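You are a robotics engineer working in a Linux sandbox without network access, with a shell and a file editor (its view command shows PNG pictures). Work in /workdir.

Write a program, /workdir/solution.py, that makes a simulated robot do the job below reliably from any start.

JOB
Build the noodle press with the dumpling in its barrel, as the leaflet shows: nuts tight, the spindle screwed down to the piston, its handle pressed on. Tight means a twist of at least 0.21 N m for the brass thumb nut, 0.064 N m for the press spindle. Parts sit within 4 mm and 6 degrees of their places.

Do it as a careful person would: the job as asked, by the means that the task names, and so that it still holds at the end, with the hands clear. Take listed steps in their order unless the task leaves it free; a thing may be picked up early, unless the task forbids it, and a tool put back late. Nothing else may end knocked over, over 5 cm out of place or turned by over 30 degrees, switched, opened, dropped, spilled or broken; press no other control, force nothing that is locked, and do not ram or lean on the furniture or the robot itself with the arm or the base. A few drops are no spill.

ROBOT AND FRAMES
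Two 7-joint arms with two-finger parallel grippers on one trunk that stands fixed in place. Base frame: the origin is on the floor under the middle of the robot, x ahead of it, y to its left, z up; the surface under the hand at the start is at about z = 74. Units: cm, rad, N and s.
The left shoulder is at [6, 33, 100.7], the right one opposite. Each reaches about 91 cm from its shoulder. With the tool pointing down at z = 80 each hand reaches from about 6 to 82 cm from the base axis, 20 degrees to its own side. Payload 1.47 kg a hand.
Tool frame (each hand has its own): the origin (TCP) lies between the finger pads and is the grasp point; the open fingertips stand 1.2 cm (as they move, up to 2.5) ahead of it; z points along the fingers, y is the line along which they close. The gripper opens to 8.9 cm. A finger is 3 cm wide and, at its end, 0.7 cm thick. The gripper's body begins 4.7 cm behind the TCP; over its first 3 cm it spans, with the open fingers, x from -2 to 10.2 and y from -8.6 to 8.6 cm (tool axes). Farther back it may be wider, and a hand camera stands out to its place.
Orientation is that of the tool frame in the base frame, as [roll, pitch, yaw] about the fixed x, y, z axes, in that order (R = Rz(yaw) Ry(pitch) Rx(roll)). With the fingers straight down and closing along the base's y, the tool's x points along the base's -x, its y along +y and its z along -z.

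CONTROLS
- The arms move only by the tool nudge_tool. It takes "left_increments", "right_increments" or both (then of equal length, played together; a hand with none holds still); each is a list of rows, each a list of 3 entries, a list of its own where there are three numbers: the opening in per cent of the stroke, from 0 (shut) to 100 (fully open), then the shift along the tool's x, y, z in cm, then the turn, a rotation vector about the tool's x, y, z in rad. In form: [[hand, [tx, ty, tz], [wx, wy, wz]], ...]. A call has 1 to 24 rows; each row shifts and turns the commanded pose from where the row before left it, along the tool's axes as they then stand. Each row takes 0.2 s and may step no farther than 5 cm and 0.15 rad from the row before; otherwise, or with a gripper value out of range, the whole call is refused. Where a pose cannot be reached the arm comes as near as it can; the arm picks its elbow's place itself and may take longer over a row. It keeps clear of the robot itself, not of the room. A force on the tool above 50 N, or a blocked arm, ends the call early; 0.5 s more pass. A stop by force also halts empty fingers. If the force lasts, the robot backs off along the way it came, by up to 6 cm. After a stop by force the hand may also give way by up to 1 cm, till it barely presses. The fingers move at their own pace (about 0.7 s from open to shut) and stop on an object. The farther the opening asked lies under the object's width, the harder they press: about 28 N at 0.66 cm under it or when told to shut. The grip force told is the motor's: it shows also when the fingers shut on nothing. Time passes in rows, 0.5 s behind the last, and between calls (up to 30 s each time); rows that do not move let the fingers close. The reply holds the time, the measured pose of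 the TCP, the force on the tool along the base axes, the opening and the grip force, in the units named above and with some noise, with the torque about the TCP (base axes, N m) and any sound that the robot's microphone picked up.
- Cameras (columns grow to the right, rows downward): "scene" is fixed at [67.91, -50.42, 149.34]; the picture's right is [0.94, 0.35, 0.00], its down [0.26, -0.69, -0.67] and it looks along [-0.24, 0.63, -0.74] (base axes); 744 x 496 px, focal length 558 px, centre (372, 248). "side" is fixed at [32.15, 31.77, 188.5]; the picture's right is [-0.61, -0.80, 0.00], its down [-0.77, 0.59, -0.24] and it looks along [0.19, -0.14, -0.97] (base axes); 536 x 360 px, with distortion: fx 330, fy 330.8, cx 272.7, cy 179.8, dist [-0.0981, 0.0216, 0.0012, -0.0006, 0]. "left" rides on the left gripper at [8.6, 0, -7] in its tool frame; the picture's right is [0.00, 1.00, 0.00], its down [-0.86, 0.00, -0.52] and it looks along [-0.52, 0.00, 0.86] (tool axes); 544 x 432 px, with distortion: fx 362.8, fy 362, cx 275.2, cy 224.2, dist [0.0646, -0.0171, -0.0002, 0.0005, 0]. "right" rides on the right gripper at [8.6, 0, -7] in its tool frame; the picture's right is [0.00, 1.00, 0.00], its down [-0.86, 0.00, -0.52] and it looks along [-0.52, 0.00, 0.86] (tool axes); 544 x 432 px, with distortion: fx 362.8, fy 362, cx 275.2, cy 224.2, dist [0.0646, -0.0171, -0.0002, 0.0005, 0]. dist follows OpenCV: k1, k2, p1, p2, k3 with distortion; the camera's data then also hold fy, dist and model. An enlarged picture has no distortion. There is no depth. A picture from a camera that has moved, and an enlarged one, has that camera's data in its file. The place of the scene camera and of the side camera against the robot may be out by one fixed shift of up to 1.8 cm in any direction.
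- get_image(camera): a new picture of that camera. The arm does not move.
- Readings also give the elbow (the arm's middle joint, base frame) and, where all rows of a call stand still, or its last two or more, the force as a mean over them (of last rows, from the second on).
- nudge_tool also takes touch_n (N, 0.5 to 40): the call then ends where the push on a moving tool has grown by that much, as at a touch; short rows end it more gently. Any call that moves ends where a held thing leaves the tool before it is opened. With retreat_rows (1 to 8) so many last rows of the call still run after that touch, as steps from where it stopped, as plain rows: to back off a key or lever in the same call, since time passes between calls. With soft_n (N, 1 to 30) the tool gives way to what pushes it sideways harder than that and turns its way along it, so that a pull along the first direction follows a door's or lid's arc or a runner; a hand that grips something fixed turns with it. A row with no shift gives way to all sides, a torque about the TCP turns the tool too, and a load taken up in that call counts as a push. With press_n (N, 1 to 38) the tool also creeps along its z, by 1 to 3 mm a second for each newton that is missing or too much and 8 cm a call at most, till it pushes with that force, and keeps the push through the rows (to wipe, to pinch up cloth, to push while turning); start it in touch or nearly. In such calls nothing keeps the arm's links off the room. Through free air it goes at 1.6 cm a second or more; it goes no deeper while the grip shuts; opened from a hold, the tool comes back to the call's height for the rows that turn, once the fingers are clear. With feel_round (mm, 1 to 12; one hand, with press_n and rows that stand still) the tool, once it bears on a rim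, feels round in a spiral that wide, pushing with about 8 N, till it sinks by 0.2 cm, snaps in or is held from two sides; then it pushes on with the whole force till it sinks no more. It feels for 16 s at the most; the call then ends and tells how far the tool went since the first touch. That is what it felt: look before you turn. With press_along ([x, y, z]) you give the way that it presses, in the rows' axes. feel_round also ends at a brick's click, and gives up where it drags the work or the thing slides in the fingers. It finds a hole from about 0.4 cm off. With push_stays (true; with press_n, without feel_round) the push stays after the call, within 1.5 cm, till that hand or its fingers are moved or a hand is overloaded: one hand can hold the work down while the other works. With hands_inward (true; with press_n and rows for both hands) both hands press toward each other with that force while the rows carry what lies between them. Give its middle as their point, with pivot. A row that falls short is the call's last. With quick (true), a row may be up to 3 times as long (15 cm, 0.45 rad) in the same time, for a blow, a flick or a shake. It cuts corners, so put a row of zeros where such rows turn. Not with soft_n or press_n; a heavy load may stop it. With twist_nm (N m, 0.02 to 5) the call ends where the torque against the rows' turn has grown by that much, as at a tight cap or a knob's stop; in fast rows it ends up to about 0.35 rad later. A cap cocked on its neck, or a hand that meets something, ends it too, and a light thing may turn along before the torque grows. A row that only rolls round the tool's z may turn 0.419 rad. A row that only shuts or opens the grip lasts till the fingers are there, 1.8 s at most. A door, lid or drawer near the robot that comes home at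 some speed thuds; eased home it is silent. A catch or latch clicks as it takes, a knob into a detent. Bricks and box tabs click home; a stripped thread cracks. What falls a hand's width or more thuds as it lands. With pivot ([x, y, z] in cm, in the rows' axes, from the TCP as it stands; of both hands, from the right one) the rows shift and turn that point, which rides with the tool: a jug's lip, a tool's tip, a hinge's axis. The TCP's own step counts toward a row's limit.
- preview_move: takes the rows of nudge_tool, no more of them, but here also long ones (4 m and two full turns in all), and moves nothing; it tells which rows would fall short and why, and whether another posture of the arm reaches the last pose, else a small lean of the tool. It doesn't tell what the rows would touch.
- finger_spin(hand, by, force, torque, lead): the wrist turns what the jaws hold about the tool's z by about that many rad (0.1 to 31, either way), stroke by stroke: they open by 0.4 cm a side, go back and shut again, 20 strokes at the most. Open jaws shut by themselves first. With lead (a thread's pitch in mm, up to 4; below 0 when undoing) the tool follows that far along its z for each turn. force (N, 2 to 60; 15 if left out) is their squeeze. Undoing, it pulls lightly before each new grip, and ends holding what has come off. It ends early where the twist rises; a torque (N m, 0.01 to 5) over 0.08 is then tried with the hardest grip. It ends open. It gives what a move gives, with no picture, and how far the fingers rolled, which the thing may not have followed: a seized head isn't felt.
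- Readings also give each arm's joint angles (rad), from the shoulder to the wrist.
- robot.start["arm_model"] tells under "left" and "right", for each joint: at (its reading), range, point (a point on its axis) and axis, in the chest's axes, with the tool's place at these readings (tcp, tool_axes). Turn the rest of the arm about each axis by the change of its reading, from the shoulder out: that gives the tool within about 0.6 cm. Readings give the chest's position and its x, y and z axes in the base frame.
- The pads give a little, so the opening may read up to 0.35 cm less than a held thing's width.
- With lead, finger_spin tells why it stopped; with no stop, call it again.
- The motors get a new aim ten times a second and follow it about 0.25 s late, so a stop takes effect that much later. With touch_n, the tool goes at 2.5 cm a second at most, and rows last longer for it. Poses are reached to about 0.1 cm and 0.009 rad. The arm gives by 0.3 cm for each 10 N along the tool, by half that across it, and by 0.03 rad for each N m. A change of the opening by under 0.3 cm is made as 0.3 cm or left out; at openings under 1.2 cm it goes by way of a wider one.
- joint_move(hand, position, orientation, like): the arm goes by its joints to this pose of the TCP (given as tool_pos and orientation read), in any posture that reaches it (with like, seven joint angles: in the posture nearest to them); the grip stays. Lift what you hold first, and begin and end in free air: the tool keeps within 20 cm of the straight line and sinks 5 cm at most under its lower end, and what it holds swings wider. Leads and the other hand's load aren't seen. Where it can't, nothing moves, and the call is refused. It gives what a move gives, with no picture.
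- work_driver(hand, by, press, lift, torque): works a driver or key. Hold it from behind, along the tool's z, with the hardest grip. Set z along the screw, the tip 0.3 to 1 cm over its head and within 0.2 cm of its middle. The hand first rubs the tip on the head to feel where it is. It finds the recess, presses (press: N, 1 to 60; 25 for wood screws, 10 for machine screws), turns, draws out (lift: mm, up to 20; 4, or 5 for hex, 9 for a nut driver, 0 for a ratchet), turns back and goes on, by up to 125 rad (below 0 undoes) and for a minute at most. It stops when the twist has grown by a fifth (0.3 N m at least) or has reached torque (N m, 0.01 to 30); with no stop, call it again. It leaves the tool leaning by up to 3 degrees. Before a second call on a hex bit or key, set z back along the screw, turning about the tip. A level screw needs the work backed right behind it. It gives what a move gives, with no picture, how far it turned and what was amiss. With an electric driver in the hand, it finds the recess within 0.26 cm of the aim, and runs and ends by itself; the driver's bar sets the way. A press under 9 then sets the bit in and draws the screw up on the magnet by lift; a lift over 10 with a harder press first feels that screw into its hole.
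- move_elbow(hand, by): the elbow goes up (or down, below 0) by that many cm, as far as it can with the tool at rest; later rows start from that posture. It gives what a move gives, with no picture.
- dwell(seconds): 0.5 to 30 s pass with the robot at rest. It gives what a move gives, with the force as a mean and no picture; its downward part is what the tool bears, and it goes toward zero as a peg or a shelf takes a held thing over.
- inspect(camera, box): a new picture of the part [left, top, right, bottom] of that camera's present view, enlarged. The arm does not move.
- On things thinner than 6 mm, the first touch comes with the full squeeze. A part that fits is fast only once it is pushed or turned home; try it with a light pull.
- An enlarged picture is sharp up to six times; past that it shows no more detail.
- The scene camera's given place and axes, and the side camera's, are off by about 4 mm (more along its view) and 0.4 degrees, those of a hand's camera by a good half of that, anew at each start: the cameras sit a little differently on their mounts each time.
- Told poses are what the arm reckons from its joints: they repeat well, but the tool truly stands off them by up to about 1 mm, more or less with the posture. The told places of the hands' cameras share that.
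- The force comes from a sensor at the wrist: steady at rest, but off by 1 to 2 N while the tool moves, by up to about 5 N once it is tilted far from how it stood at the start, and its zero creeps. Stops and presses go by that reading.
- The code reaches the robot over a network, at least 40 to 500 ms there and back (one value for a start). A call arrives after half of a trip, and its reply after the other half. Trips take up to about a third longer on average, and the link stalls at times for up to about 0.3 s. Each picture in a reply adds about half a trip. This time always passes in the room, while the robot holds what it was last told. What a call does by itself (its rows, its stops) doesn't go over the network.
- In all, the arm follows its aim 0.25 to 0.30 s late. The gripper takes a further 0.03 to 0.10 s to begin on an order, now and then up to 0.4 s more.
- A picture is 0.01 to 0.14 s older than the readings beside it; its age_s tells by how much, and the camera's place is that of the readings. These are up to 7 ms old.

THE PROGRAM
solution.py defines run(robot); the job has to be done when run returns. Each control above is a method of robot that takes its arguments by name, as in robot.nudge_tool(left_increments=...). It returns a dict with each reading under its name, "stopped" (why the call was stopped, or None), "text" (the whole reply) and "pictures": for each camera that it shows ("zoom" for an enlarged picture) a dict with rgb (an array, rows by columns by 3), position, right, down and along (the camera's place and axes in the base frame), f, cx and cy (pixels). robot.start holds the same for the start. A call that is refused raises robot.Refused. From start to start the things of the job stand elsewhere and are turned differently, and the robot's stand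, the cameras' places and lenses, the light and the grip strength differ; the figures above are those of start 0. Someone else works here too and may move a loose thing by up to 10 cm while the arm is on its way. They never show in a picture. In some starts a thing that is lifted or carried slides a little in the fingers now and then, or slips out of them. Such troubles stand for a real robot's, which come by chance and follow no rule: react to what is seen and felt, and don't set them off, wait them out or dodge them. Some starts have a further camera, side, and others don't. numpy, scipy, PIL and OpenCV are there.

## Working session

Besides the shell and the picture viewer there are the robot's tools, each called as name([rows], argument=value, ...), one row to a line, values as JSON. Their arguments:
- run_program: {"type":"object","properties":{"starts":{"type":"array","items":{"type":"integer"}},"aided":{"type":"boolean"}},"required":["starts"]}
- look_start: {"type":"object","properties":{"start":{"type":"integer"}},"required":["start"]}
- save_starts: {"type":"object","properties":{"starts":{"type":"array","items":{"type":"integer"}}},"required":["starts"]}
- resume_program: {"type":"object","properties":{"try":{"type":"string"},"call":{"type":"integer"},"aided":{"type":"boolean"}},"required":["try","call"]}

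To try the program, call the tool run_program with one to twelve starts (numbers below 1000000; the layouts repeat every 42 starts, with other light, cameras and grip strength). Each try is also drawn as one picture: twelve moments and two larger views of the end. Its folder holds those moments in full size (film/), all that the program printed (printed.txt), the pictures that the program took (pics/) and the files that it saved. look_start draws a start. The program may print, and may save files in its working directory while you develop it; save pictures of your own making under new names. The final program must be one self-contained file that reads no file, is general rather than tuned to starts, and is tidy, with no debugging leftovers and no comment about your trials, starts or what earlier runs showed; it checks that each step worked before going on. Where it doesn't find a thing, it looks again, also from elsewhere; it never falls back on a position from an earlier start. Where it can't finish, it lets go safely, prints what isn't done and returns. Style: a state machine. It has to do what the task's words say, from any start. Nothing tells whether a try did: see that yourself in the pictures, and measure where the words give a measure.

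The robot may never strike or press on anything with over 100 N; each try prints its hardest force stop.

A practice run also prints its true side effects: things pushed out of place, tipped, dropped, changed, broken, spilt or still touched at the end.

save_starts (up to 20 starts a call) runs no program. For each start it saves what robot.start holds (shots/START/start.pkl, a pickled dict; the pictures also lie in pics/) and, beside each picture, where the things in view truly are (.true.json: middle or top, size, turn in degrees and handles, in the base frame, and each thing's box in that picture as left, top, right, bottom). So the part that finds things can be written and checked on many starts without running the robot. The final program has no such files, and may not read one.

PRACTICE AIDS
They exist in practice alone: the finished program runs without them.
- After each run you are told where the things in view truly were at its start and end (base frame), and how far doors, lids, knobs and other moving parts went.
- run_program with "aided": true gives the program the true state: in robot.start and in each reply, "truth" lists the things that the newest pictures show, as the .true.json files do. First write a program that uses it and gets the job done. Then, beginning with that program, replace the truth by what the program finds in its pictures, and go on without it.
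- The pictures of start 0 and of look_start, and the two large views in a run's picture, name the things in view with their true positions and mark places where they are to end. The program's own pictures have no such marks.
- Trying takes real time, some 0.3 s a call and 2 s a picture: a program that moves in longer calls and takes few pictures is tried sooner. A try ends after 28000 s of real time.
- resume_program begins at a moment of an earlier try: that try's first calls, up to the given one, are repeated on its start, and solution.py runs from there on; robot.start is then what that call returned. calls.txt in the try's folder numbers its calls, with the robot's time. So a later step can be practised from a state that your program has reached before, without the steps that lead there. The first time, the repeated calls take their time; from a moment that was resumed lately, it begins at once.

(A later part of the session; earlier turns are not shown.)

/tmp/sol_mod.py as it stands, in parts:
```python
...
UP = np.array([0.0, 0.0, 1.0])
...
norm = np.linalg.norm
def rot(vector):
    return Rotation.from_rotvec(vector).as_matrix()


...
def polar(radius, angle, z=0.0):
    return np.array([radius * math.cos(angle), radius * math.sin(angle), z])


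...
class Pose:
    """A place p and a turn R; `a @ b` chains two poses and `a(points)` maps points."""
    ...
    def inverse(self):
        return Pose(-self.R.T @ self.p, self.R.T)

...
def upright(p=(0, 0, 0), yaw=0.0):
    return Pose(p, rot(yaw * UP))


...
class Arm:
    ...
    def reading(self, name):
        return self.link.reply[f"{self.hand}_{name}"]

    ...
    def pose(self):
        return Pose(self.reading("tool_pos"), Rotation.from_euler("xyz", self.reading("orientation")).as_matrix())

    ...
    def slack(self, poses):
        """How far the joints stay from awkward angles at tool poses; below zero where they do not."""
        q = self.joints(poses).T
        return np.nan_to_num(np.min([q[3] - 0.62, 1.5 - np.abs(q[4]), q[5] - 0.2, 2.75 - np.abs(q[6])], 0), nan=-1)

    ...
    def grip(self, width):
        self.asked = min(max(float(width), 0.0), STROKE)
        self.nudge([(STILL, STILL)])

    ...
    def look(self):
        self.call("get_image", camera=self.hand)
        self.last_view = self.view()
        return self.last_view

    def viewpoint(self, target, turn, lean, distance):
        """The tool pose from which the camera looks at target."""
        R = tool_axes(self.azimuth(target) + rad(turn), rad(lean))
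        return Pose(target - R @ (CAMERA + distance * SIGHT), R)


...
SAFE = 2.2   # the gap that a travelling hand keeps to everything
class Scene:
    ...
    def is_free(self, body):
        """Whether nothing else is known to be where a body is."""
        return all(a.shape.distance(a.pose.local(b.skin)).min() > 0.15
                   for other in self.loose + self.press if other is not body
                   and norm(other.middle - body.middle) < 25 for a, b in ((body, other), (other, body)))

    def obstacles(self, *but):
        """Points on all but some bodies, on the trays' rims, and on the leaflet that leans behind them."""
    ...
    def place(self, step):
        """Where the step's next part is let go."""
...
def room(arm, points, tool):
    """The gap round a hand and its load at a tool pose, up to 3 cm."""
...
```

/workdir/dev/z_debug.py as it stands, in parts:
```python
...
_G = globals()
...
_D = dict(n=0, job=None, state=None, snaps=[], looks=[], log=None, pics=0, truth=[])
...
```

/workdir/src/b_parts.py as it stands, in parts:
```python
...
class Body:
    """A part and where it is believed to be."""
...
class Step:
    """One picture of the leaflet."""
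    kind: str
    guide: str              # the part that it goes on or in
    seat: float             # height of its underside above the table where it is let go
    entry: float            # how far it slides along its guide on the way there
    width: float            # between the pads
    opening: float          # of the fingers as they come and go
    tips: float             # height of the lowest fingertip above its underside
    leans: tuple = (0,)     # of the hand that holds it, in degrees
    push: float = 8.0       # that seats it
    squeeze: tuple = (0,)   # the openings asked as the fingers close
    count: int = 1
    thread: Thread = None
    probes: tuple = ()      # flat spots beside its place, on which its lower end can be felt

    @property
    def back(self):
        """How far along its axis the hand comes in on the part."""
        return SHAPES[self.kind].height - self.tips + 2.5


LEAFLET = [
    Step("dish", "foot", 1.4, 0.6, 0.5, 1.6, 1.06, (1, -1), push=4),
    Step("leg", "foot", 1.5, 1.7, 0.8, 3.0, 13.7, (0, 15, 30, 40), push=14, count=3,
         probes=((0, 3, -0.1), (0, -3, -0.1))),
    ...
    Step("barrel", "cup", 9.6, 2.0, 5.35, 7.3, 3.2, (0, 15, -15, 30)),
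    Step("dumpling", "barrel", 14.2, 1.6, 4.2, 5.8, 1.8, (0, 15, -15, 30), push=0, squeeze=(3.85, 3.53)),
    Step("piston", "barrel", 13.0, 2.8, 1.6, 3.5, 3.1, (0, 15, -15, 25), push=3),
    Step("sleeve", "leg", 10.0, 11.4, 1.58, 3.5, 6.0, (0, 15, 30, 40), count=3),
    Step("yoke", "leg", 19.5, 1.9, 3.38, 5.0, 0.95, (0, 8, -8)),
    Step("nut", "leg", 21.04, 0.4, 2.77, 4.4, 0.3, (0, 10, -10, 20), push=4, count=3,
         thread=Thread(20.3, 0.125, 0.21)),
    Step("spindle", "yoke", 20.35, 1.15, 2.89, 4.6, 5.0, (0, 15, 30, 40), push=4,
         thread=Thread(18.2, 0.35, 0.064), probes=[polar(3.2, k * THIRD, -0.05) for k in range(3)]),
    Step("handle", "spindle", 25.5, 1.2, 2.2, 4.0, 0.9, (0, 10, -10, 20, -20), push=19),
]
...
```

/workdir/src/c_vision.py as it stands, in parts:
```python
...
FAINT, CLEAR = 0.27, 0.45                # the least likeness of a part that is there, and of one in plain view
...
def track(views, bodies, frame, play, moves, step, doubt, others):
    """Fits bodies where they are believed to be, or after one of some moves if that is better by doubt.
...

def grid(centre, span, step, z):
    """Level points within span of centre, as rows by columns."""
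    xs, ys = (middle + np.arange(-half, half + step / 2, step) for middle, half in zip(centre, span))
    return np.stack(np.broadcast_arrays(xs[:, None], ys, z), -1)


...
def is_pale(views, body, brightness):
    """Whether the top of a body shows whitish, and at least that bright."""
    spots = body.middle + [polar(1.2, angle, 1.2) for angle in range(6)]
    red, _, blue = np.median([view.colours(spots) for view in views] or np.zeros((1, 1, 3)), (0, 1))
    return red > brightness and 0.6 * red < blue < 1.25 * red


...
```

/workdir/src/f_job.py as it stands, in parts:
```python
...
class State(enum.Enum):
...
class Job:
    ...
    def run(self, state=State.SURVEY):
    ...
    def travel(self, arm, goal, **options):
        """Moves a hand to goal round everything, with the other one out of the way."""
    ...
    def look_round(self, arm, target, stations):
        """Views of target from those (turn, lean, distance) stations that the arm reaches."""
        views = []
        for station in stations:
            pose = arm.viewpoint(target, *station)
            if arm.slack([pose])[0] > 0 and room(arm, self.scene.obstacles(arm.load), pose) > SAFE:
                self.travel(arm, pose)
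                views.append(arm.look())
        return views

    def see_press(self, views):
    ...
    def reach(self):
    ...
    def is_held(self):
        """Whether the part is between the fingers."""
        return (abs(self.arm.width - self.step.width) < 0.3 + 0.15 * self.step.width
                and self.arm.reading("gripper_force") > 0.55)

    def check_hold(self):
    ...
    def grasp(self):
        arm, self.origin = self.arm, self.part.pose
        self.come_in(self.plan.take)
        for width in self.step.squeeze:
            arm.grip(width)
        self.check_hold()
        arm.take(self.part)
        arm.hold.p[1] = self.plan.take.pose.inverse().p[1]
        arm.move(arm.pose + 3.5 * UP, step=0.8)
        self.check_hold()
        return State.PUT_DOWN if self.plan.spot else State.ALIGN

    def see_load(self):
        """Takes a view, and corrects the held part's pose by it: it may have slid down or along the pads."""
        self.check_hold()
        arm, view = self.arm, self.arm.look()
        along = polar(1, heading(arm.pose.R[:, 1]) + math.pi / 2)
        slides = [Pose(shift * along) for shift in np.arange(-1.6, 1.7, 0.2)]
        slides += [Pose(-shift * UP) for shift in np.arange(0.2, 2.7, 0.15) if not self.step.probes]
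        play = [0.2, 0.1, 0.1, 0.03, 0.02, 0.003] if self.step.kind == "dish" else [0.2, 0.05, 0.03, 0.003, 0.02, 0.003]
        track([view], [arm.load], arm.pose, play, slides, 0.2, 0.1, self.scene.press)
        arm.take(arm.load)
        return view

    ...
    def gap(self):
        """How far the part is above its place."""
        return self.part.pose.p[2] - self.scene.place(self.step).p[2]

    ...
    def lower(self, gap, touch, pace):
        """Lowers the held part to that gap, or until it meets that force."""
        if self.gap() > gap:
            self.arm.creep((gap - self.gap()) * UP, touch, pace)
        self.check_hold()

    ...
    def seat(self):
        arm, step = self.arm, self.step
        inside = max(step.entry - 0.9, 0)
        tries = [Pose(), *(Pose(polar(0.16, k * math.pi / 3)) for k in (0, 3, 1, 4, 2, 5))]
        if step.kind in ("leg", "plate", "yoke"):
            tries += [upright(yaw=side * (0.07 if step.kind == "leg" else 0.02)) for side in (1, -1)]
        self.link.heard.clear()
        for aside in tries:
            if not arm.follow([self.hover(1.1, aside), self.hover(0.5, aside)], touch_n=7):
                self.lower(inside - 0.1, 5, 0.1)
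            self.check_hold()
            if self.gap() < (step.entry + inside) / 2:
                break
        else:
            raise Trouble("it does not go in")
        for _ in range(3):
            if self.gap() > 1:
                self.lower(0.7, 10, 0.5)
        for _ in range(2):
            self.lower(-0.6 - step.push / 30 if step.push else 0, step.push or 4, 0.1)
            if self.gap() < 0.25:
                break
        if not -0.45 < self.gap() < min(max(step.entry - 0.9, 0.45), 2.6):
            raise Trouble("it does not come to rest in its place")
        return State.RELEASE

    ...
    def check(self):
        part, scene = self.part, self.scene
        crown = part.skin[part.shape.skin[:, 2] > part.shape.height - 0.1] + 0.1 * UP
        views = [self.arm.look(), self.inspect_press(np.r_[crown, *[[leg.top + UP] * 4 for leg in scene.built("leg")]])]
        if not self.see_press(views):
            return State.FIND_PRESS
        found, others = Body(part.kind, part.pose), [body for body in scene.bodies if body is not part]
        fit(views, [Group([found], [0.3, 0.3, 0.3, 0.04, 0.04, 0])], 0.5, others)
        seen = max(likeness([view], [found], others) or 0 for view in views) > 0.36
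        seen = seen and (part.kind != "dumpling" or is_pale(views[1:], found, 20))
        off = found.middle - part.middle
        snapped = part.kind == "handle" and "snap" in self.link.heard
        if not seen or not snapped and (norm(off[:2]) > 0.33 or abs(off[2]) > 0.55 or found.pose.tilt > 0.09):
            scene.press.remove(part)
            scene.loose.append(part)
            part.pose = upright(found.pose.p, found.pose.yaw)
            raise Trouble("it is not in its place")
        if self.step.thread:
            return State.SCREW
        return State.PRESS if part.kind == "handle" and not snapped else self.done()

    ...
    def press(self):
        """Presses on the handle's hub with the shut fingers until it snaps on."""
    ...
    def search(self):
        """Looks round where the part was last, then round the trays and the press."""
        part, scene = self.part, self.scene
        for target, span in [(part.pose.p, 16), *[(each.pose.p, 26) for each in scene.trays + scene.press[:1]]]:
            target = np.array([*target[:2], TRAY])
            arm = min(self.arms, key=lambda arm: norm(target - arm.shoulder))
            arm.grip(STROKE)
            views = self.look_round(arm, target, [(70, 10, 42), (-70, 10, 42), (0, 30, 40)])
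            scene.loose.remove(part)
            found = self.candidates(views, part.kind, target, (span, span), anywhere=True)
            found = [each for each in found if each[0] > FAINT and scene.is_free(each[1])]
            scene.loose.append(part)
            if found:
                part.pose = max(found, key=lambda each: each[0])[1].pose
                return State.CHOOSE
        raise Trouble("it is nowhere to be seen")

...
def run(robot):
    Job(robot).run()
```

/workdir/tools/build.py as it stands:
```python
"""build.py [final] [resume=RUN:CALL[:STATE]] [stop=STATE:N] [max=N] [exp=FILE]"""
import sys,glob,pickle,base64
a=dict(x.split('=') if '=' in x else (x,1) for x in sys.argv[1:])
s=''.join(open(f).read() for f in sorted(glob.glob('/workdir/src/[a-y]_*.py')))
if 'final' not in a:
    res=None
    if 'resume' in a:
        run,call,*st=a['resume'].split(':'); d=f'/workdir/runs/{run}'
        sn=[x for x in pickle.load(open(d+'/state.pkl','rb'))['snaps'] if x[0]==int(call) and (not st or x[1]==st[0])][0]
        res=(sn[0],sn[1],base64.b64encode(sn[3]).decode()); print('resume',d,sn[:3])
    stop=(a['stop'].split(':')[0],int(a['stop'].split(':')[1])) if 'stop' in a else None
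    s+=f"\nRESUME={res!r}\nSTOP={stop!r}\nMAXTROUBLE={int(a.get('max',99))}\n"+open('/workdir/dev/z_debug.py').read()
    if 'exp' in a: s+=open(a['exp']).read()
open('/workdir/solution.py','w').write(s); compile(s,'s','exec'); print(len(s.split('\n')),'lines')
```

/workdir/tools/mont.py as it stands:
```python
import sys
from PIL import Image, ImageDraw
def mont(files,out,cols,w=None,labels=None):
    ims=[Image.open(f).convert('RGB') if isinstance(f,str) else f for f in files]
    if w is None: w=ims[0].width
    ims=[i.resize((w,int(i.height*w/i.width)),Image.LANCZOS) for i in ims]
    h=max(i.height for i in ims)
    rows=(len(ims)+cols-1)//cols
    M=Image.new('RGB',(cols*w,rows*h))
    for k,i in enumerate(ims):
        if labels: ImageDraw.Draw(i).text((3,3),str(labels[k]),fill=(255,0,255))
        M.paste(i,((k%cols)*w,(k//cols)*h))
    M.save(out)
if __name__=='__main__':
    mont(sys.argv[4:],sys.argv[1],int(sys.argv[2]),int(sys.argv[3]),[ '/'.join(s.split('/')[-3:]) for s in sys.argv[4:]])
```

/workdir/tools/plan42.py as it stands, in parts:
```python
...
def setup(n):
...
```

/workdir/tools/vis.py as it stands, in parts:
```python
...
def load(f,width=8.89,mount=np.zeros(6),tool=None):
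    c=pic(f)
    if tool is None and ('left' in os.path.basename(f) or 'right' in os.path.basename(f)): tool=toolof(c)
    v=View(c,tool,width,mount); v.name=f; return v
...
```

```bash
cd /workdir; cat dev/x2.py; cat /tmp/x2.py; ls runs | tail -40 | tr '\n' ' '; cat tools/dry.py
```

```text
def experiment(job):
    import json
    arm, step, link = job.arm, job.step, job.link
    rng = np.random.default_rng(int(link.reply['clock'] * 1000))
    out = open('exp.txt', 'w')
    def truth():
        T = link.reply.get('truth', [])
        f = [t for t in T if t['name'].endswith('foot')]
        if not f: return None
        f = f[0]; near = [t for t in T if t['name'].split()[-1] in ('dish', 'leg') and np.hypot(*(np.array(t['centre']) - f['centre'])[:2]) < 10]
        near.sort(key=lambda t: t['name'])
        return [round(link.reply['clock'], 1)] + [[*t['centre'], t['yaw'], t['tilt']] for t in [f] + near]
    def fpose(T): return upright([*T[1][:2], 74], rad(T[1][3]))
    link.call('get_image', camera='scene'); T0 = truth()
    F0, seat0 = fpose(T0), arm.pose
    tip0 = arm.load.pose.p.copy(); arm.load = None
    try:
      for k in range(85):
        v = k % 4; rec = dict(k=k, v=v, lean=job.plan.take.lean)
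        if k:
            T = truth()
            if not T or len(T) < 4: link.call('get_image', camera='scene'); T = truth()
            if len(T) < 4 or T[3][4] > 3 or T[1][4] > 0: break
            M = fpose(T) @ F0.inverse(); seat = M @ seat0; tip = M(tip0); near = seat @ Pose(-step.back * UP)
            arm.follow([*arm.between(arm.pose, near), *arm.between(near, seat, 2.5)])
            arm.follow([seat])
            arm.grip(0)
            if arm.width < 0.5: break
            seat = arm.pose
            d = np.r_[rng.normal(0, 0.05, 2), 0]; r = rng.normal(0, [0.005, 0.005, 0.02]); rec['d'], rec['r'] = d.round(2).tolist(), (r * 57.3).round(1).tolist()
            goal = Pose(tip + d, rot(r)) @ Pose(-tip) @ seat
            way = [seat + 0.9 * UP, goal + 0.9 * UP]
            if v in (0, 3):
                arm.follow(way + [goal + 0.3 * UP]); rec['stop'] = arm.creep(-(1.7 if v == 3 else 1.0) * UP, 14 if v == 3 else 4, 0.1)
            else:
                h = 0.1 if v == 1 else 0.4
                arm.follow(way + [goal + (0.9 + h) / 2 * UP, goal + h * UP])
            rec['dz'] = round(arm.pose.p[2] - seat.p[2], 2)
        rec['f'], rec['t'] = arm.reading('ft_force'), arm.reading('ft_torque')
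        S = [truth()]
        arm.asked = 4.5
        arm.follow([arm.pose, *arm.between(arm.pose, arm.pose @ Pose(-step.back * UP), 2.5)]); S.append(truth())
        for _ in range(12):
            if S[-1] and S[-2] and S[-1][1:3] == S[-2][1:3]: break
            link.call('dwell', seconds=0.5); S.append(truth())
        rec['S'] = S
        print(json.dumps(rec), file=out, flush=True)
    except Trouble as e: print(e)
    print('cycles', k, 'clock', link.reply['clock'])
import json,glob,numpy as np
tot={}; rows=[]
for f in sorted(glob.glob('/workdir/runs/034_*/exp.txt')):
    for line in open(f):
        r=json.loads(line); S=[s for s in r['S']]
        if any(s is None or len(s)<4 for s in S): continue
        F=np.array([s[1] for s in S]); D=np.array([s[2] for s in S]); Lg=np.array([s[3] for s in S])
        mv=np.hypot(*(F[-1,:2]-F[0,:2])); bad=Lg[-1,4]>3 or Lg[-1,2]>85.7
        ev=mv>0.2 or abs(F[-1,3]-F[0,3])>1.5 or bad
        key=(r['v'],r.get('stop')) if r['k'] else ('first',)
        t=tot.setdefault(key,[0,0,0,0]); t[0]+=1; t[1]+=int(ev); t[2]+=int(mv>1); t[3]+=int(bad)
        rows.append((key,ev,r))
        if ev: print(f.split('/')[-2][9:],r['k'],key,'L',r['lean'],r.get('r'),'f',r['f'],'dz',r.get('dz'),f'mv {mv:.1f}', 'BAD' if bad else '',Lg[0,[2,4]],Lg[-1,[2,4]])
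print(tot)
030_start3 030_start31 030_start7 031_start13 032_start1 032_start10 032_start11 032_start12 032_start15 032_start2 032_start3 032_start31 032_start5 032_start6 032_start8 032_start9 033_start0 033_start1 033_start10 033_start11 033_start13 033_start2 033_start3 033_start5 033_start6 033_start7 033_start8 033_start9 034_start10 034_start16 034_start17 034_start18 034_start19 034_start20 034_start21 034_start22 034_start23 034_start24 034_start26 034_start7 """dry run of solution.py with a kinematic fake robot and no vision"""
import sys,os; sys.path.insert(0,'/workdir/tools')
import plan42,pickle,numpy as np
from scipy.spatial.transform import Rotation
os.makedirs('/tmp/dry',exist_ok=True); os.chdir('/tmp/dry')
G={'__name__':'solution'}; exec(compile(open('/workdir/solution.py').read(),'solution.py','exec'),G)
Pose,rot=G['Pose'],G['rot']
class Fake:
    class Refused(Exception): pass
    def __init__(s,n):
        s.start=pickle.load(open(f'/workdir/shots/{n}/start.pkl','rb')); s.r={k:v for k,v in s.start.items() if k not in('pictures','arm_model')}; s.turned=0
    def pose(s,h): return Pose(s.r[h+'_tool_pos'],Rotation.from_euler('xyz',s.r[h+'_orientation']).as_matrix())
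    def set(s,h,P): s.r[h+'_tool_pos']=P.p.tolist(); s.r[h+'_orientation']=Rotation.from_matrix(P.R).as_euler('xyz').tolist()
    def nudge_tool(s,left_increments=None,right_increments=None,**k):
        h='left' if left_increments else 'right'; rows=left_increments or right_increments; assert 1<=len(rows)<=24
        job=G['_D']['job']; s.r['stopped']=None; s.r['text']=''
        for o,t,w in rows:
            assert 0<=o<=100.0001 and np.linalg.norm(t)<=5 and (np.linalg.norm(w)<=0.15 or (not any(t) and not any(w[:2]) and abs(w[2])<0.419)),(o,t,w)
            P=s.pose(h)@Pose(t,rot(w)); s.r['clock']+=0.2
            if 'twist_nm' in k:
                s.turned+=np.linalg.norm(w)
                if s.turned>37: s.r['stopped']='twist'; break
            st=G['_D']['state'].name
            if st in('SEAT',) and 'touch_n' in k and job.arm.load and (P@job.arm.hold).p[2]<job.scene.place(job.step).p[2]-0.05: s.r['stopped']='touch'; s.r['text']='heard: snap'; s.turned=0; break
            s.set(h,P); w=o*0.0889
            tight=job.todo and w<job.step.width and st not in('SURVEY','PRESS')
            s.r[h+'_width']=job.step.width if tight else w; s.r[h+'_gripper_force']=5 if tight else 0
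        s.r['clock']+=0.8; s.r[h+'_ft_torque']=[0,0,0.5*(s.turned>37 and s.r[h+'_gripper_force']>1)]; return dict(s.r)
    def joint_move(s,hand,position,orientation,like):
        s.r[hand+'_tool_pos']=position; s.r[hand+'_orientation']=orientation; s.r[hand+'_joint angles']=like; return dict(s.r)
    def dwell(s,seconds): s.r['clock']+=seconds; return dict(s.r)
    def get_image(s,camera): return dict(text='',stopped=None,pictures={camera:s.start['pictures'][camera]})
for n in map(int,sys.argv[1:]):
    _,_,sc=plan42.setup(n); B=G['Body']; cp=lambda L:[B(b.kind,Pose(b.pose.p,b.pose.R)) for b in L]
    trays=[G['Tray'](t.pose(np.array([[-16.9,-19.5,0],[16.9,-19.5,0],[16.9,19.5,0],[-16.9,19.5,0]]))[:,:2]) for t in sc.trays]
    def stock(self,views): self.scene.loose,self.scene.press,self.scene.holders,self.scene.trays=cp(sc.loose),cp(sc.press),cp(sc.holders),trays
    G['Job'].take_stock=stock; G['find_trays']=lambda *a:trays; G['likeness']=lambda *a:0.8; G['_fit0']=lambda *a:np.zeros(6); G['_D']['n']=0
    print('start',n); G['run'](Fake(n))
```

```bash
cd /workdir; python3 /tmp/x2.py; for r in 032_start1 032_start10 032_start11 032_start12 032_start15 032_start2 032_start3 032_start31 032_start5 032_start6 032_start8 032_start9; do echo "== $r"; head -c 700 runs/$r/printed.txt; done
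```

```text
10 57 (1, None) L 0 [-0.4, 0.0, 2.4] f [0.4, 0.6, -1.7] dz 0.03 mv 0.4  [85.5  0. ] [85.4  0. ]
10 58 (2, None) L 0 [-0.0, -0.2, 0.3] f [0.4, 0.0, -1.3] dz 0.39 mv 0.3  [85.9  0. ] [85.5  0. ]
10 62 (2, None) L 0 [0.3, 0.1, -1.7] f [-0.3, 0.0, -0.9] dz 0.36 mv 0.8  [85.8  1. ] [85.4  0. ]
10 64 (0, True) L 0 [-0.1, 0.6, 1.5] f [0.1, -0.4, 0.3] dz 0.02 mv 1.5  [85.5  1. ] [85.4  0. ]
16 6 (2, None) L 15 [-0.2, 0.6, 0.2] f [-0.5, 0.3, -1.2] dz 0.38 mv 0.2 BAD [85.8  1. ] [86.5 11. ]
17 42 (2, None) L 15 [-0.0, 0.0, 1.1] f [0.2, 1.0, -1.7] dz 0.43 mv 1.0  [85.9  0. ] [85.4  0. ]
17 43 (3, True) L 15 [0.3, 0.2, 1.7] f [0.1, 0.5, 0.4] dz 0.0 mv 0.5  [85.5  1. ] [85.4  0. ]
17 78 (2, None) L 15 [-0.2, 0.2, 1.4] f [-0.5, -0.2, -1.5] dz 0.39 mv 1.7  [85.9  0. ] [85.5  0. ]
18 1 (1, None) L 15 [0.6, 0.2, 0.8] f [-0.1, 0.2, -1.4] dz 0.05 mv 3.0  [85.5  1. ] [85.4  0. ]
18 29 (1, None) L 15 [-0.1, 0.0, -0.2] f [-0.1, -0.5, -1.0] dz 0.23 mv 0.4  [85.8  0. ] [85.4  0. ]
19 7 (3, True) L 0 [-0.3, -0.1, -1.6] f [-0.3, 0.4, 0.4] dz 0.01 mv 0.5 BAD [85.5  1. ] [86.4  7. ]
20 2 (2, None) L 0 [-0.0, 0.3, -0.9] f [-0.5, 0.1, -1.5] dz 0.39 mv 0.3  [85.9  1. ] [85.4  0. ]
20 7 (3, True) L 0 [-0.0, -0.2, 3.7] f [-0.9, 0.0, 0.1] dz 0.03 mv 0.3  [85.5  0. ] [85.4  0. ]
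20 12 (0, True) L 0 [-0.5, -0.1, 1.4] f [-0.5, -0.2, -0.3] dz 0.02 mv 0.9  [85.5  1. ] [85.5  0. ]
20 31 (3, True) L 0 [-0.1, 0.5, -2.6] f [-0.2, 0.6, 0.5] dz 0.0 mv 0.3  [85.5  1. ] [85.4  0. ]
20 35 (3, True) L 0 [0.1, 0.4, 1.0] f [-0.8, 0.3, 0.5] dz 0.02 mv 0.4  [85.5  1. ] [85.4  0. ]
20 52 (0, True) L 0 [0.1, 0.6, 1.2] f [-0.4, 0.8, 0.4] dz 0.0 mv 1.2  [85.5  1. ] [85.4  0. ]
20 54 (2, None) L 0 [0.2, -0.3, 1.1] f [-0.6, 0.1, -1.0] dz 0.32 mv 0.9  [85.8  1. ] [85.4  0. ]
21 20 (0, True) L 15 [-0.7, -0.1, 0.8] f [-0.1, 0.1, 1.1] dz 0.02 mv 1.7  [85.5  1. ] [85.5  0. ]
21 30 (2, None) L 15 [0.2, 0.3, -0.5] f [-0.6, 0.5, -0.9] dz 0.36 mv 0.7  [85.8  1. ] [85.5  0. ]
21 68 (0, True) L 15 [0.3, 0.3, -0.9] f [-0.3, 0.8, 0.9] dz -0.01 mv 0.3  [85.5  0. ] [85.4  0. ]
22 11 (3, True) L 15 [0.3, 0.2, 3.2] f [0.8, 0.0, -0.5] dz -0.01 mv 1.1  [85.5  1. ] [85.4  0. ]
22 47 (3, True) L 15 [-0.1, 0.3, 3.3] f [0.9, -0.2, 0.1] dz 0.01 mv 0.7 BAD [85.5  1. ] [86.5  8. ]
23 7 (3, True) L 15 [0.2, -0.6, 0.1] f [0.8, 0.2, 0.1] dz 0.01 mv 0.2  [85.5  1. ] [85.4  0. ]
23 25 (1, None) L 15 [-0.1, 0.2, 1.3] f [0.2, -0.2, -2.2] dz 0.16 mv 1.1  [85.6  1. ] [85.5  0. ]
23 30 (2, None) L 15 [0.1, 0.1, 0.8] f [0.9, 0.4, -2.2] dz 0.37 mv 1.5  [85.8  0. ] [85.5  0. ]
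23 65 (1, None) L 15 [0.1, 0.1, -1.4] f [1.1, -0.5, -3.2] dz 0.14 mv 0.5  [85.6  0. ] [85.4  0. ]
24 0 ('first',) L 15 None f [-2.0, 0.0, 10.7] dz None mv 1.0  [85.5  2. ] [85.5  0. ]
24 23 (3, True) L 15 [-0.3, 0.5, 1.4] f [0.4, -0.8, 0.0] dz 0.01 mv 0.5  [85.5  1. ] [85.4  0. ]
24 29 (1, None) L 15 [-0.4, -0.1, 1.8] f [-0.1, -0.9, -2.0] dz 0.02 mv 0.2  [85.5  1. ] [85.4  0. ]
24 50 (2, None) L 15 [0.6, -0.1, 1.3] f [0.1, -0.6, -2.0] dz 0.31 mv 0.3  [85.8  1. ] [85.4  0. ]
24 70 (2, None) L 15 [0.3, 0.2, -0.2] f [-0.4, 0.1, -2.1] dz 0.3 mv 0.5 BAD [85.7  1. ] [86.4 15. ]
26 11 (3, True) L 0 [0.1, 0.7, -0.0] f [-0.5, 0.7, 0.4] dz 0.02 mv 0.2  [85.5  2. ] [85.4  0. ]
26 34 (2, None) L 0 [0.0, 0.4, 0.3] f [-0.7, 0.3, -1.3] dz 0.37 mv 1.0  [85.8  0. ] [85.4  0. ]
26 39 (3, True) L 0 [0.3, 0.1, -1.1] f [-0.5, 0.9, 0.5] dz 0.01 mv 1.3  [85.5  1. ] [85.4  0. ]
26 48 (0, True) L 0 [0.3, -0.3, 1.6] f [0.4, -0.1, 0.3] dz 0.0 mv 0.3  [85.5  0. ] [85.4  0. ]
26 50 (2, None) L 0 [-0.7, -0.0, -0.8] f [-0.2, -0.4, -1.0] dz 0.42 mv 0.5  [85.9  1. ] [85.4  0. ]
26 62 (2, None) L 0 [-0.2, -0.3, 1.7] f [-0.1, 0.3, -1.1] dz 0.45 mv 0.3  [85.9  0. ] [85.4  0. ]
26 77 (1, None) L 0 [0.4, -0.2, 0.5] f [0.0, -0.1, -1.9] dz 0.02 mv 1.9  [85.5  1. ] [85.4  0. ]
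7 6 (2, None) L 0 [-0.1, -0.1, 0.4] f [0.1, 0.5, -1.3] dz 0.43 mv 0.6  [85.9  0. ] [85.4  0. ]
7 56 (0, True) L 0 [0.3, 0.4, -1.1] f [0.3, -0.5, 0.3] dz -0.01 mv 0.3  [85.5  1. ] [85.4  0. ]
7 61 (1, None) L 0 [0.3, 0.2, 1.5] f [-0.1, -0.3, -1.6] dz 0.13 mv 0.9  [85.6  1. ] [85.4  0. ]
7 64 (0, True) L 0 [-0.2, 0.2, -0.1] f [0.3, -0.5, -0.1] dz -0.07 mv 0.2  [85.5  0. ] [85.4  0. ]
{('first',): [12, 1, 1, 0], (1, None): [202, 8, 3, 0], (2, None): [202, 15, 2, 2], (3, True): [199, 11, 2, 2], (0, True): [198, 8, 3, 0], (3, False): [1, 0, 0, 0]}
== 032_start1
  long seat cup (call 153)
  (call 192, GRASP)
dumpling: it is not in the fingers
  long seat nut (call 430)
  long seat handle (call 665)
The noodle press is built.
clock 1459.5 calls 671 left to do 0
== 032_start10
  jump foot [ 0.59 -0.08 -0.  ] in CHECK (call 69)
  jump foot [ 1.14  1.02 -0.  ] in CHECK (call 89)
The noodle press is built.
clock 1173.7 calls 622 left to do 0
== 032_start11
  (call 188, GRASP)
dumpling: it is not in the fingers
  jump dumpling [-0.07 -0.09 -0.52] in ALIGN (call 210)
The noodle press is built.
clock 1386.5 calls 655 left to do 0
== 032_start12
  (call 74, SEAT)
leg: it does not go in
  long seat leg (call 94)
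  jump leg [ 0.3   0.72 -0.  ] in ALIGN (call 130)
  (call 131, ALIGN)
leg: the right hand fell short: stopped in row 9 (right hand): the force on the tool changed by as much as was asked; the commanded pose now lies on the row's line, as far along as the tool got
  (call 242, REACH)
piston: it is not where it was
  jump sleeve [-0.02 -0.01 -1.41] in ALIGN (call 306)
  long seat handle (call 695)
The noodle press is built.
clock 1525.1 calls 712 left to do 0
== 032_start15
  (call 33, REACH)
dish: it is not where it was
  jump dumpling [ 0.41 -0.58 -0.03] in ALIGN (call 213)
  jump yoke [ 0.    0.04 -0.66] in ALIGN (call 325)
The noodle press is built.
clock 1396.6 calls 665 left to do 0
== 032_start2
  jump barrel [-0.02 -0.03 -0.66] in ALIGN (call 169)
  (call 629, GRASP)
handle: the left hand fell short: stopped in row 5 (left hand): the held thing left the tool; the commanded pose is now the measured one
  long seat handle (call 661)
The noodle press is built.
clock 1378.9 calls 679 left to do 0
== 032_start3
  (call 109, FIND_PRESS)
leg: the press is nowhere to be seen
  (call 112, FIND_PRESS)
leg: the press is nowhere to be seen
  (call 115, FIND_PRESS)
leg: the press is nowhere to be seen
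  (call 118, FIND_PRESS)
leg: the press is nowhere to be seen
  (call 121, FIND_PRESS)
leg: the press is nowhere to be seen
  (call 124, FIND_PRESS)
leg: the press is nowhere to be seen
  (call 127, FIND_PRESS)
leg: the press is nowhere to be seen
  (call 130, FIND_PRESS)
leg: the press is nowhere to be seen
Not done: leg, plate, cup, barrel, dumpling, piston, sleeve, sleeve, sleeve, yoke, nut, nut, nut, spindle, handle
clock 299.1 calls 131 left to do 15
== 032_start31
  (call 158, SEAT)
cup: it does not go in
  long seat cup (call 174)
The noodle press is built.
clock 1277.6 calls 663 left to do 0
== 032_start5
  (call 48, CHECK)
dish: it is not in its place
  (call 70, CHOOSE)
dish: no hand can bring the dish to the press
  (call 91, CHOOSE)
dish: no hand can bring the dish to the press
  (call 96, CHOOSE)
dish: no hand can bring the dish to the press
  (call 114, CHOOSE)
dish: no hand can bring the dish to the press
  (call 134, CHOOSE)
dish: no hand can bring the dish to the press
  (call 140, CHOOSE)
dish: no hand can bring the dish to the press
  (call 159, CHOOSE)
dish: no hand can bring the dish to the press
Not done: dish, leg, leg, leg, plate, cup, barrel, dumpling, piston, sleeve, sleeve, sleeve, yoke, nut, nut, nut, spindle, handle
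clock 344.1 calls 160 left to do 18
== 032_start6
  (call 180, REACH)
dumpling: it is not where it was
  long seat spindle (call 585)
The noodle press is built.
clock 1316.8 calls 653 left to do 0
== 032_start8
  (call 133, REACH)
cup: it is not where it was
  jump dumpling [ 0.33 -0.51 -0.05] in ALIGN (call 199)
  long seat handle (call 644)
The noodle press is built.
clock 1309.4 calls 650 left to do 0
== 032_start9
  long seat barrel (call 172)
  long seat piston (call 218)
  (call 394, REACH)
nut: it is not where it was
  long seat handle (call 650)
The noodle press is built.
clock 1452.5 calls 656 left to do 0
```

```bash
cd /workdir; cat tools/plan42.py | head -60; cat tools/vis.py
```

```text
import sys; sys.path.insert(0,'/workdir/tools')
from vis import *
class FakeRobot:
    class Refused(Exception): pass
    def __init__(s,n): s.start=pickle.load(open(f'/workdir/shots/{n}/start.pkl','rb'))
def setup(n):
    B=world(n); link=Link(FakeRobot(n)); link.reply=dict(link.reply); arms=[Arm(link,h) for h in('left','right')]
    sc=Scene(); sc.press=[b for b in B if b.kind=='foot']; sc.loose=[b for b in B if b.kind!='foot']
    f=sc.press[0].pose; f.R=rot(wrap(f.yaw,THIRD)*UP)
    legs=sorted([b for b in B if b.kind=='leg'],key=lambda b:b.pose.p[1]); ty=wrap(heading(legs[2].pose.p-legs[0].pose.p)-math.pi/2)
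    for dy in (-31.4,32.5):
        P=upright([*(f.p[:2]),0],ty)@Pose([-1.4,dy,0]); sc.trays.append(Tray(P(np.array([[-16.9,-19.5,0],[16.9,-19.5,0],[16.9,19.5,0],[-16.9,19.5,0]]))[:,:2]))
    sc.holders=[Body('holder',upright([*b.pose.p[:2],TRAY])) for b in B if b.kind in('leg','spindle','sleeve')]
    return link,arms,sc
def put(arm,pose,w=None):
    r=arm.link.reply; r[arm.hand+'_tool_pos']=pose.p; r[arm.hand+'_orientation']=Rotation.from_matrix(pose.R).as_euler('xyz')
    if w is not None: r[arm.hand+'_width']=w
    if arm.load: arm.load.pose=pose@arm.hold
def go(arm,goal,sc):
    t=time.time(); a=arm.pose; way=route(arm,goal,sc); put(arm,goal)
    return f"{sum(norm(p.p-q.p) for p,q in zip([a]+way,way)):.0f}cm/{time.time()-t:.1f}s"
if __name__=='__main__':
  for n in map(int,sys.argv[1:]):
    link,arms,sc=setup(n); print('== start',n,sc.press[0].pose.p,{k:sum(b.kind==k for b in sc.loose) for k in STEPS if sum(b.kind==k for b in sc.loose)!=STEPS[k].count})
    for a in arms: put(a,a.parking)
    for step in LEAFLET:
      for k in range(step.count):
        try:
          part=min([b for b in sc.loose if b.kind==step.kind],key=lambda b:norm(b.pose.p-sc.press[0].pose.p))
          while 1:
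            t=time.time(); pl=plan_for(arms,step,part,sc); t=time.time()-t; a=pl.arm; place=pl.spot or sc.place(step)
            o=arms[a is arms[0]]; r0=go(o,o.parking,sc)
            put(a,a.pose,step.opening); r1=go(a,pl.take.near(part.pose)+4*UP,sc); put(a,part.pose@pl.take.pose,step.width); a.take(part)
            pts=sc.obstacles(part); g1=clearance(pts,a.pose,step.opening); s1=a.slack([a.pose])[0]; f1=math.degrees(a.turn(a.pose)); lo=lowest(a.pose,step.width)-TRAY
            put(a,a.pose+3.5*UP); r2=go(a,pl.tool(place)+((0 if pl.spot else step.entry)+2.5)*UP,sc); put(a,pl.tool(place))
            print(f"{step.kind:9s}{a.hand:6s}lean {pl.take.lean:3d} turn {f1:5.0f} {math.degrees(a.turn(a.pose)):5.0f} gap {g1:.1f} {clearance(pts,a.pose,step.opening):.1f} slack {s1:.2f} {a.slack([a.pose])[0]:.2f} low {lo:.2f} plan {t:.1f}s {r0} {r1} {r2}", 'RELAY %s'%place.p.round() if pl.spot else '')
            a.load=None; put(a,pl.put.near(place),step.opening)
            if not pl.spot: break
          if step.thread:
            a,run=plan_strokes(arms,step,part.pose,sc.obstacles(part)); print('   strokes',a.hand,run[0].lean,len(run))
            part.pose=part.pose+(step.thread.home-step.seat)*UP
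        except Trouble as e:
          print('!!!',step.kind,e); 
          for a in arms: a.load=None; put(a,a.parking)
          part.pose=sc.place(step)
        if step.kind=='dumpling': part.pose=part.pose+-4.6*UP
        sc.loose.remove(part); sc.press.append(part)
import sys,json,glob,os,time,importlib.util,pickle
import numpy as np,cv2
from PIL import Image
sys.path.insert(0,'/workdir/tools')
src=''.join(open(f).read() for f in sorted(glob.glob('/workdir/src/[a-y]_*.py')))
open('/tmp/sol_mod.py','w').write(src)
sys.path.insert(0,'/tmp')
from sol_mod import *
import sol_mod as S
from mont import mont
np.set_printoptions(suppress=True,precision=3,linewidth=200)
CAMR=np.array([[0,1,0],[-0.8564,0,-0.5163],[-0.5163,0,0.8564]]).T
def pic(f):
    c=json.load(open(f.replace('.png','.json'))); c['rgb']=np.array(Image.open(f).convert('RGB')); return c
def toolof(c):
    R=np.array([c['right'],c['down'],c['along']]).T@CAMR.T
    R=Rotation.from_matrix(R).as_matrix()
    return Pose(np.array(c['position'])-R@CAMERA,R)
def load(f,width=8.89,mount=np.zeros(6),tool=None):
    c=pic(f)
    if tool is None and ('left' in os.path.basename(f) or 'right' in os.path.basename(f)): tool=toolof(c)
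    v=View(c,tool,width,mount); v.name=f; return v
def draw(view,bodies,others=(),k=2,crop=None,spacing=0.25,out=700):
    im=np.clip(view.rgb,0,255).astype(np.uint8)
    P,T=outline(bodies,view,others); s=view.shows(P); uv=view.project(P)[0]
    if crop is None: lo=np.zeros(2); sz=view.size.astype(float)
    else:
        u=uv[s] if s.any() else uv
        c=(u.min(0)+u.max(0))/2; h=(u.max(0)-u.min(0)).max()/2*1.12+6; lo=c-h; sz=np.array([2*h,2*h]); k=out/(2*h)
    M=np.array([[k,0,-lo[0]*k],[0,k,-lo[1]*k]])
    im=cv2.warpAffine(im,M,(int(sz[0]*k),int(sz[1]*k)),flags=cv2.INTER_CUBIC)
    for p,ok in zip(uv,s):
        q=((p-lo)*k*16).astype(int)
        if np.abs(q).max()<1e6: cv2.circle(im,tuple(map(int,q)),20,(255,0,0) if ok else (0,255,255),-1,cv2.LINE_AA,4)
    return Image.fromarray(im)
def truth_bodies(start):
    T={}
    for f in glob.glob(f'/workdir/shots/{start%42}/pics/*.true.json'):
        for t in json.load(open(f))['things']: T[tuple(t['centre'])]=t
    return [body_of(t) for t in T.values()]
def body_of(t):
    kind=t['name'].split()[-1]; yaw=rad(t['yaw']+90); c=np.array(t['centre']); c[2]=t['foot_top_z'][0]
    if kind in('plate','yoke'): c-=polar(1.8,yaw)
    return Body(kind,upright(c,yaw))
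def world(start):
    B=truth_bodies(start); get=lambda k:sorted([b for b in B if b.kind==k],key=lambda b:-b.pose.p[1])
    n=get('nut'); l=get('leg')
    if len(n)<3: B.append(Body('nut',upright(2*n[1].pose.p-n[0].pose.p)))
    if not get('spindle'): B.append(Body('spindle',upright(l[2].pose.p+(l[2].pose.p-l[1].pose.p)*9.5/7.5)))
    B.append(Body('handle',get('cup')[0].pose@Pose([8.3,3,0])))
    return B
def survey_views(run):
    Rf=sorted(glob.glob(f'/workdir/runs/{run}/pics/*right.png')); Lf=sorted(glob.glob(f'/workdir/runs/{run}/pics/*left.png'))
    if len(Lf)>15: Lf=[Lf[0]]+Lf[2:]
    return [load(f) for f in Lf],[load(f) for f in Rf]
MP=np.array([.3,.3,.3,.006,.006,.006])
def calibrated(run):
    B=world(int(run.split('start')[1])); L,R=survey_views(run)
    B[-1]=search(L[3:5]+L[9:10],'handle',Pose(),B[-1].pose.p,(4,4),2)[0][1]
    G=lambda:[Group([b],[.1,.1,0,0,0,0.02*bool(b.shape.period)] if b.kind!='handle' else [1,1,0,0,0,.05]) for b in B]
    ml=fit(L,G(),0.6,mount_play=MP); mr=fit(R,G(),0.6,mount_play=MP)
    fit(L+R,G(),0.3)
    return B,L,R,ml,mr
import io,zlib
class _L: pass
def unpick(b,link=None):
    class U(pickle.Unpickler):
        def persistent_load(s,i): return getattr(S,i[1]) if i[0]=='c' else link if i[0]=='l' else None if i[0]=='n' else STEPS[i[1]]
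    return U(io.BytesIO(zlib.decompress(b))).load()
def looks(run):
    d=f'/workdir/runs/{run}'; out={}
    L=pickle.load(open(d+'/state.pkl','rb'))['looks']
    F=sorted([f for f in glob.glob(d+'/pics/*.png') if not os.path.basename(f).startswith('000')],key=lambda f:int(os.path.basename(f).split('_')[0]))
    for l in L:
        best=[f for f in F if f.endswith(l['hand']+'.png')]
        if 'pos' not in globals().setdefault('_POS',{}).get(d,{}):
            _POS[d]={'pos':{f:np.array(json.load(open(f.replace('.png','.json')))['position']) for f in F}}
        cam=l['p']+l['R']@CAMERA
        k=l['pic']-1+len(F)-L[-1]['pic']
        l['file']=min(best,key=lambda f:norm(_POS[d]['pos'][f]-cam)+0.02*abs(F.index(f)-k)); out[l['n']]=l
    return out
def getlook(l,mount=None):
    link=_L(); job=unpick(l['job'],link); arm=[a for a in job.arms if a.hand==l['hand']][0]
    link.reply={l['hand']+'_tool_pos':l['p'],l['hand']+'_orientation':Rotation.from_matrix(l['R']).as_euler('xyz'),l['hand']+'_width':l['width']}
    v=View(pic(l['file']),Pose(l['p'],l['R']),l['width'],arm.mount if mount is None else mount); v.name=l['file']
    return job,arm,v
def bright(im,g=0.55): return Image.fromarray((255*(np.array(im)/255.)**g).astype(np.uint8))
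def sheet(ims,cols,out):
    w=max(i.width for i in ims); h=max(i.height for i in ims); rows=-(-len(ims)//cols); M=Image.new('RGB',(w*cols,h*rows))
    for k,i in enumerate(ims): M.paste(i,(k%cols*w,k//cols*h))
    M.save(out)
```

```bash
cd /workdir; cp -r src v/src_run032 2>/dev/null; python3 - <<'EOF'
import re
def sub(f,a,b,n=1):
    s=open(f).read(); assert s.count(a)>=1,(f,a); assert n!=1 or s.count(a)==1,(f,a,s.count(a)); open(f,'w').write(s.replace(a,b))
B='src/b_parts.py'; F='src/f_job.py'; C='src/c_vision.py'
sub(B,'''    push: float = 8.0       # that seats it
    squeeze: tuple = (0,)   # the openings asked as the fingers close
''','''    pushes: tuple = (8, 8)  # the forces that seat it, tried in turn; none: it is left to slide in
    squeeze: float = 0.0    # the opening asked as the fingers close
''')
sub(B,'(1, -1), push=4)','(1, -1), pushes=(4, 4))')
sub(B,'push=14, count=3','pushes=(4, 4, 14), count=3')
sub(B,'push=0, squeeze=(3.85, 3.53)','pushes=(), squeeze=3.72')
sub(B,'25), push=3)','25), pushes=(3, 3))')
sub(B,'20), push=4, count=3','20), pushes=(4, 4), count=3')
sub(B,'40), push=4,\n','40), pushes=(4, 4),\n')
sub(B,'push=19)','pushes=(19, 19))')
sub(F,'''        for width in self.step.squeeze:
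            arm.grip(width)
''','''        arm.grip(self.step.squeeze)
''')
sub(F,'''        """Whether the part is between the fingers."""
        return (abs(self.arm.width - self.step.width) < 0.3 + 0.15 * self.step.width
                and self.arm.reading("gripper_force") > 0.55)
''','''        """Whether the part is between the fingers: by the feel, or by sight if it is too soft for that."""
        arm, step = self.arm, self.step
        if abs(arm.width - step.width) > 0.3 + 0.15 * step.width:
            return False
        return arm.reading("gripper_force") > 0.55 or step.kind == "dumpling" and is_pale([arm.look()], self.part, 80)
''')
sub(F,'''        arm, view = self.arm, self.arm.look()
        along =''','''        arm, view = self.arm, self.arm.look()
        if self.step.kind == "dumpling":    # squeezed, it no longer has its drawn shape
            return view
        along =''')
sub(F,'''        tries = [Pose(), *(Pose(polar(0.16, k * math.pi / 3)) for k in (0, 3, 1, 4, 2, 5))]
        if step.kind in ("leg", "plate", "yoke"):
            tries += [upright(yaw=side * (0.07 if step.kind == "leg" else 0.02)) for side in (1, -1)]
''','''        tries = [Pose(), *(Pose(polar(0.16, k * math.pi / 3)) for k in (0, 3, 1, 4, 2, 5))]
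        if step.kind in ("leg", "plate", "yoke"):
            tries += [upright(yaw=side * (0.07 if step.kind == "leg" else 0.02)) for side in (1, -1)]
        elif step.kind == "handle":
            tries += [Pose(polar(0.3, k * math.pi / 5)) for k in range(10)]
''')
sub(F,'''        for _ in range(2):
            self.lower(-0.6 - step.push / 30 if step.push else 0, step.push or 4, 0.1)
            if self.gap() < 0.25:
                break
''','''        for depth, push in [(0.6 + push / 30, push) for push in step.pushes] or [(0, 4)]:
            self.lower(-depth, push, 0.1)
            if self.gap() < 0.25:
                break
''')
sub(F,'norm(off[:2]) > 0.33','norm(off[:2]) > 0.39')
EOF
cat > /tmp/st.py <<'EOF'
import sys; sys.path.insert(0,'/workdir/tools')
from plan42 import *
import collections
res=collections.defaultdict(int)
ST=[(t,l,d) for t in (0,35,-35,70,-70) for l in (10,25,40,55) for d in (32,40,48)]
for n in range(42):
    link,arms,sc=setup(n); p=sc.press[0].pose.p
    for a in arms:
        ok=a.slack([a.viewpoint(p,*s) for s in ST])>0
        for s,o in zip(ST,ok): res[a.hand,s]+=int(o)
    print(n,p.round(),[round(norm((p-a.shoulder)[:2])) for a in arms],end='; ')
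for h in('left','right'):
    print(h)
    for t in (0,35,-35,70,-70):
        print(t,[[res[h,(t,l,d)] for d in (32,40,48)] for l in (10,25,40,55)])
EOF
python3 /tmp/st.py
```

```text
0 [61. 25. 74.] [56, 80]; 1 [56. 10. 74.] [55, 66]; 2 [61. 15. 74.] [58, 73]; 3 [61. 25. 74.] [56, 80]; 4 [51. 25. 74.] [46, 74]; 5 [58. 26. 74.] [52, 78]; 6 [54. 10. 74.] [53, 64]; 7 [51. 20. 74.] [47, 70]; 8 [56. 15. 74.] [53, 69]; 9 [46. 20. 74.] [42, 67]; 10 [50. 25. 74.] [45, 73]; 11 [55. 10. 74.] [54, 65]; 12 [51. 15. 74.] [49, 66]; 13 [56. 25. 74.] [50, 76]; 14 [56. 15. 74.] [53, 69]; 15 [61. 15. 74.] [58, 73]; 16 [59. 20. 74.] [55, 75]; 17 [56. 10. 74.] [55, 66]; 18 [61. 20. 74.] [57, 77]; 19 [45. 25. 74.] [40, 70]; 20 [49. 20. 74.] [45, 68]; 21 [51. 15. 74.] [49, 66]; 22 [56. 15. 74.] [53, 69]; 23 [61. 15. 74.] [58, 73]; 24 [60. 20. 74.] [56, 76]; 25 [66. 10. 74.] [64, 74]; 26 [51. 25. 74.] [46, 74]; 27 [61. 15. 74.] [58, 73]; 28 [46. 15. 74.] [44, 63]; 29 [56. 10. 74.] [55, 66]; 30 [47. 25. 74.] [42, 72]; 31 [51. 10. 74.] [51, 62]; 32 [51. 30. 74.] [45, 78]; 33 [46. 10. 74.] [46, 59]; 34 [66. 10. 74.] [64, 74]; 35 [46. 24. 74.] [41, 70]; 36 [50. 15. 74.] [47, 65]; 37 [56. 30. 74.] [50, 81]; 38 [61. 25. 74.] [56, 80]; 39 [61. 15. 74.] [58, 73]; 40 [46. 15. 74.] [44, 63]; 41 [56. 25. 74.] [51, 77]; left
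0 [[42, 40, 35], [42, 42, 42], [2, 42, 42], [0, 14, 34]]
35 [[42, 41, 40], [42, 42, 42], [42, 42, 42], [40, 42, 42]]
-35 [[42, 40, 40], [42, 42, 42], [42, 42, 42], [40, 42, 42]]
70 [[42, 42, 40], [42, 42, 42], [42, 42, 42], [42, 42, 42]]
-70 [[42, 42, 40], [42, 42, 42], [42, 42, 42], [42, 42, 42]]
right
0 [[17, 4, 0], [42, 38, 31], [4, 42, 42], [0, 0, 0]]
35 [[17, 5, 0], [38, 33, 21], [42, 42, 42], [29, 42, 42]]
-35 [[17, 5, 0], [38, 33, 21], [42, 42, 42], [29, 42, 42]]
70 [[14, 7, 1], [21, 20, 10], [32, 22, 18], [32, 31, 20]]
-70 [[14, 7, 1], [21, 20, 10], [32, 22, 18], [32, 31, 20]]
```

```bash
cd /workdir; python3 - <<'EOF'
def sub(f,a,b,n=1):
    s=open(f).read(); assert s.count(a)>=1,(f,a); assert n!=1 or s.count(a)==1,(f,a,s.count(a)); open(f,'w').write(s.replace(a,b))
B='src/b_parts.py'; F='src/f_job.py'; C='src/c_vision.py'
sub(F,'''        """Views of target from those (turn, lean, distance) stations that the arm reaches."""
        views = []
        for station in stations:
            pose = arm.viewpoint(target, *station)
            if arm.slack([pose])[0] > 0 and room(arm, self.scene.obstacles(arm.load), pose) > SAFE:
                self.travel(arm, pose)
                views.append(arm.look())
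        return views
''','''        """Views of target from (turn, lean, distance) stations, or from this side of those out of reach."""
        views = []
        for turn, lean, distance in stations:
            for pose in (arm.viewpoint(target, turn, lean, distance), arm.viewpoint(target, turn / 2, 40, distance)):
                if arm.slack([pose])[0] > 0 and room(arm, self.scene.obstacles(arm.load), pose) > SAFE:
                    self.travel(arm, pose)
                    views.append(arm.look())
                    break
        return views
''')
sub(F,'''            part.pose = upright(found.pose.p, found.pose.yaw)
''','')
sub(F,'''            found = [each for each in found if each[0] > FAINT and scene.is_free(each[1])]
            scene.loose.append(part)
''','''            found = [each for each in found if each[0] > FAINT and scene.is_free(each[1])]
            askew = Body(part.kind, part.pose)
            if (score := follow_leaning(views, askew, scene.bodies)) > CLEAR:
                found.append((score, askew))
            scene.loose.append(part)
''')
sub(C,'''def grid(centre, span, step, z):''','''def follow_leaning(views, body, others):
    """Tracks a body that may have ridden up in its seat and tilted."""
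    frame, tilts = upright(body.pose.p), np.linspace(-0.3, 0.3, 31)
    moves = [frame @ Pose(lift * UP, rot([x, y, 0])) @ frame.inverse()
             for x, y, lift in itertools.product(tilts, tilts, (0, 0.5, 1))]
    return track(views, [body], frame, [0.3, 0.3, 0.3, 0.04, 0.04, 0], moves, 0.4, 0.02, others)


def grid(centre, span, step, z):''')
EOF
cat > dev/x3.py <<'EOF'
def experiment(job):
    del _G['experiment']
    _D['n'] = 1000
    scene, part = job.scene, job.part
    job.arm.load = None; job.arm.asked = job.arm.width
    part.pose = scene.place(job.step); scene.loose.remove(part); scene.press.append(part)
    job.run(State.CHECK)
    print('left', len(job.todo))
EOF
for r in 16 19 22 24; do tail -2 runs/034_start$r/calls.txt | cut -c1-150; grep -n "^[A-Z]" runs/034_start$r/log.txt | tail -1; python3 -c "
import pickle
print([s[:3] for s in pickle.load(open('runs/034_start$r/state.pkl','rb'))['snaps']][-2:])"; done
```

```text
106 221.1 s nudge_tool
107 222.2 s dwell
134:SEAT leg call 69 t 155 
[(65, 'ALIGN', 'leg'), (69, 'SEAT', 'leg')]
137 262.4 s nudge_tool
138 263.4 s dwell
147:SEAT leg call 77 t 159 
[(73, 'ALIGN', 'leg'), (77, 'SEAT', 'leg')]
325 623.1 s nudge_tool
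326 624.4 s dwell
118:SEAT leg call 60 t 144 
[(56, 'ALIGN', 'leg'), (60, 'SEAT', 'leg')]
457 752.0 s nudge_tool
458 753.1 s dwell
117:SEAT leg call 60 t 129 
[(56, 'ALIGN', 'leg'), (60, 'SEAT', 'leg')]
```

```bash
cd /workdir; python3 tools/build.py resume=034_start16:69 exp=dev/x3.py stop=CHOOSE:16
```

```text
resume /workdir/runs/034_start16 (69, 'SEAT', 'leg')
1766 lines
```

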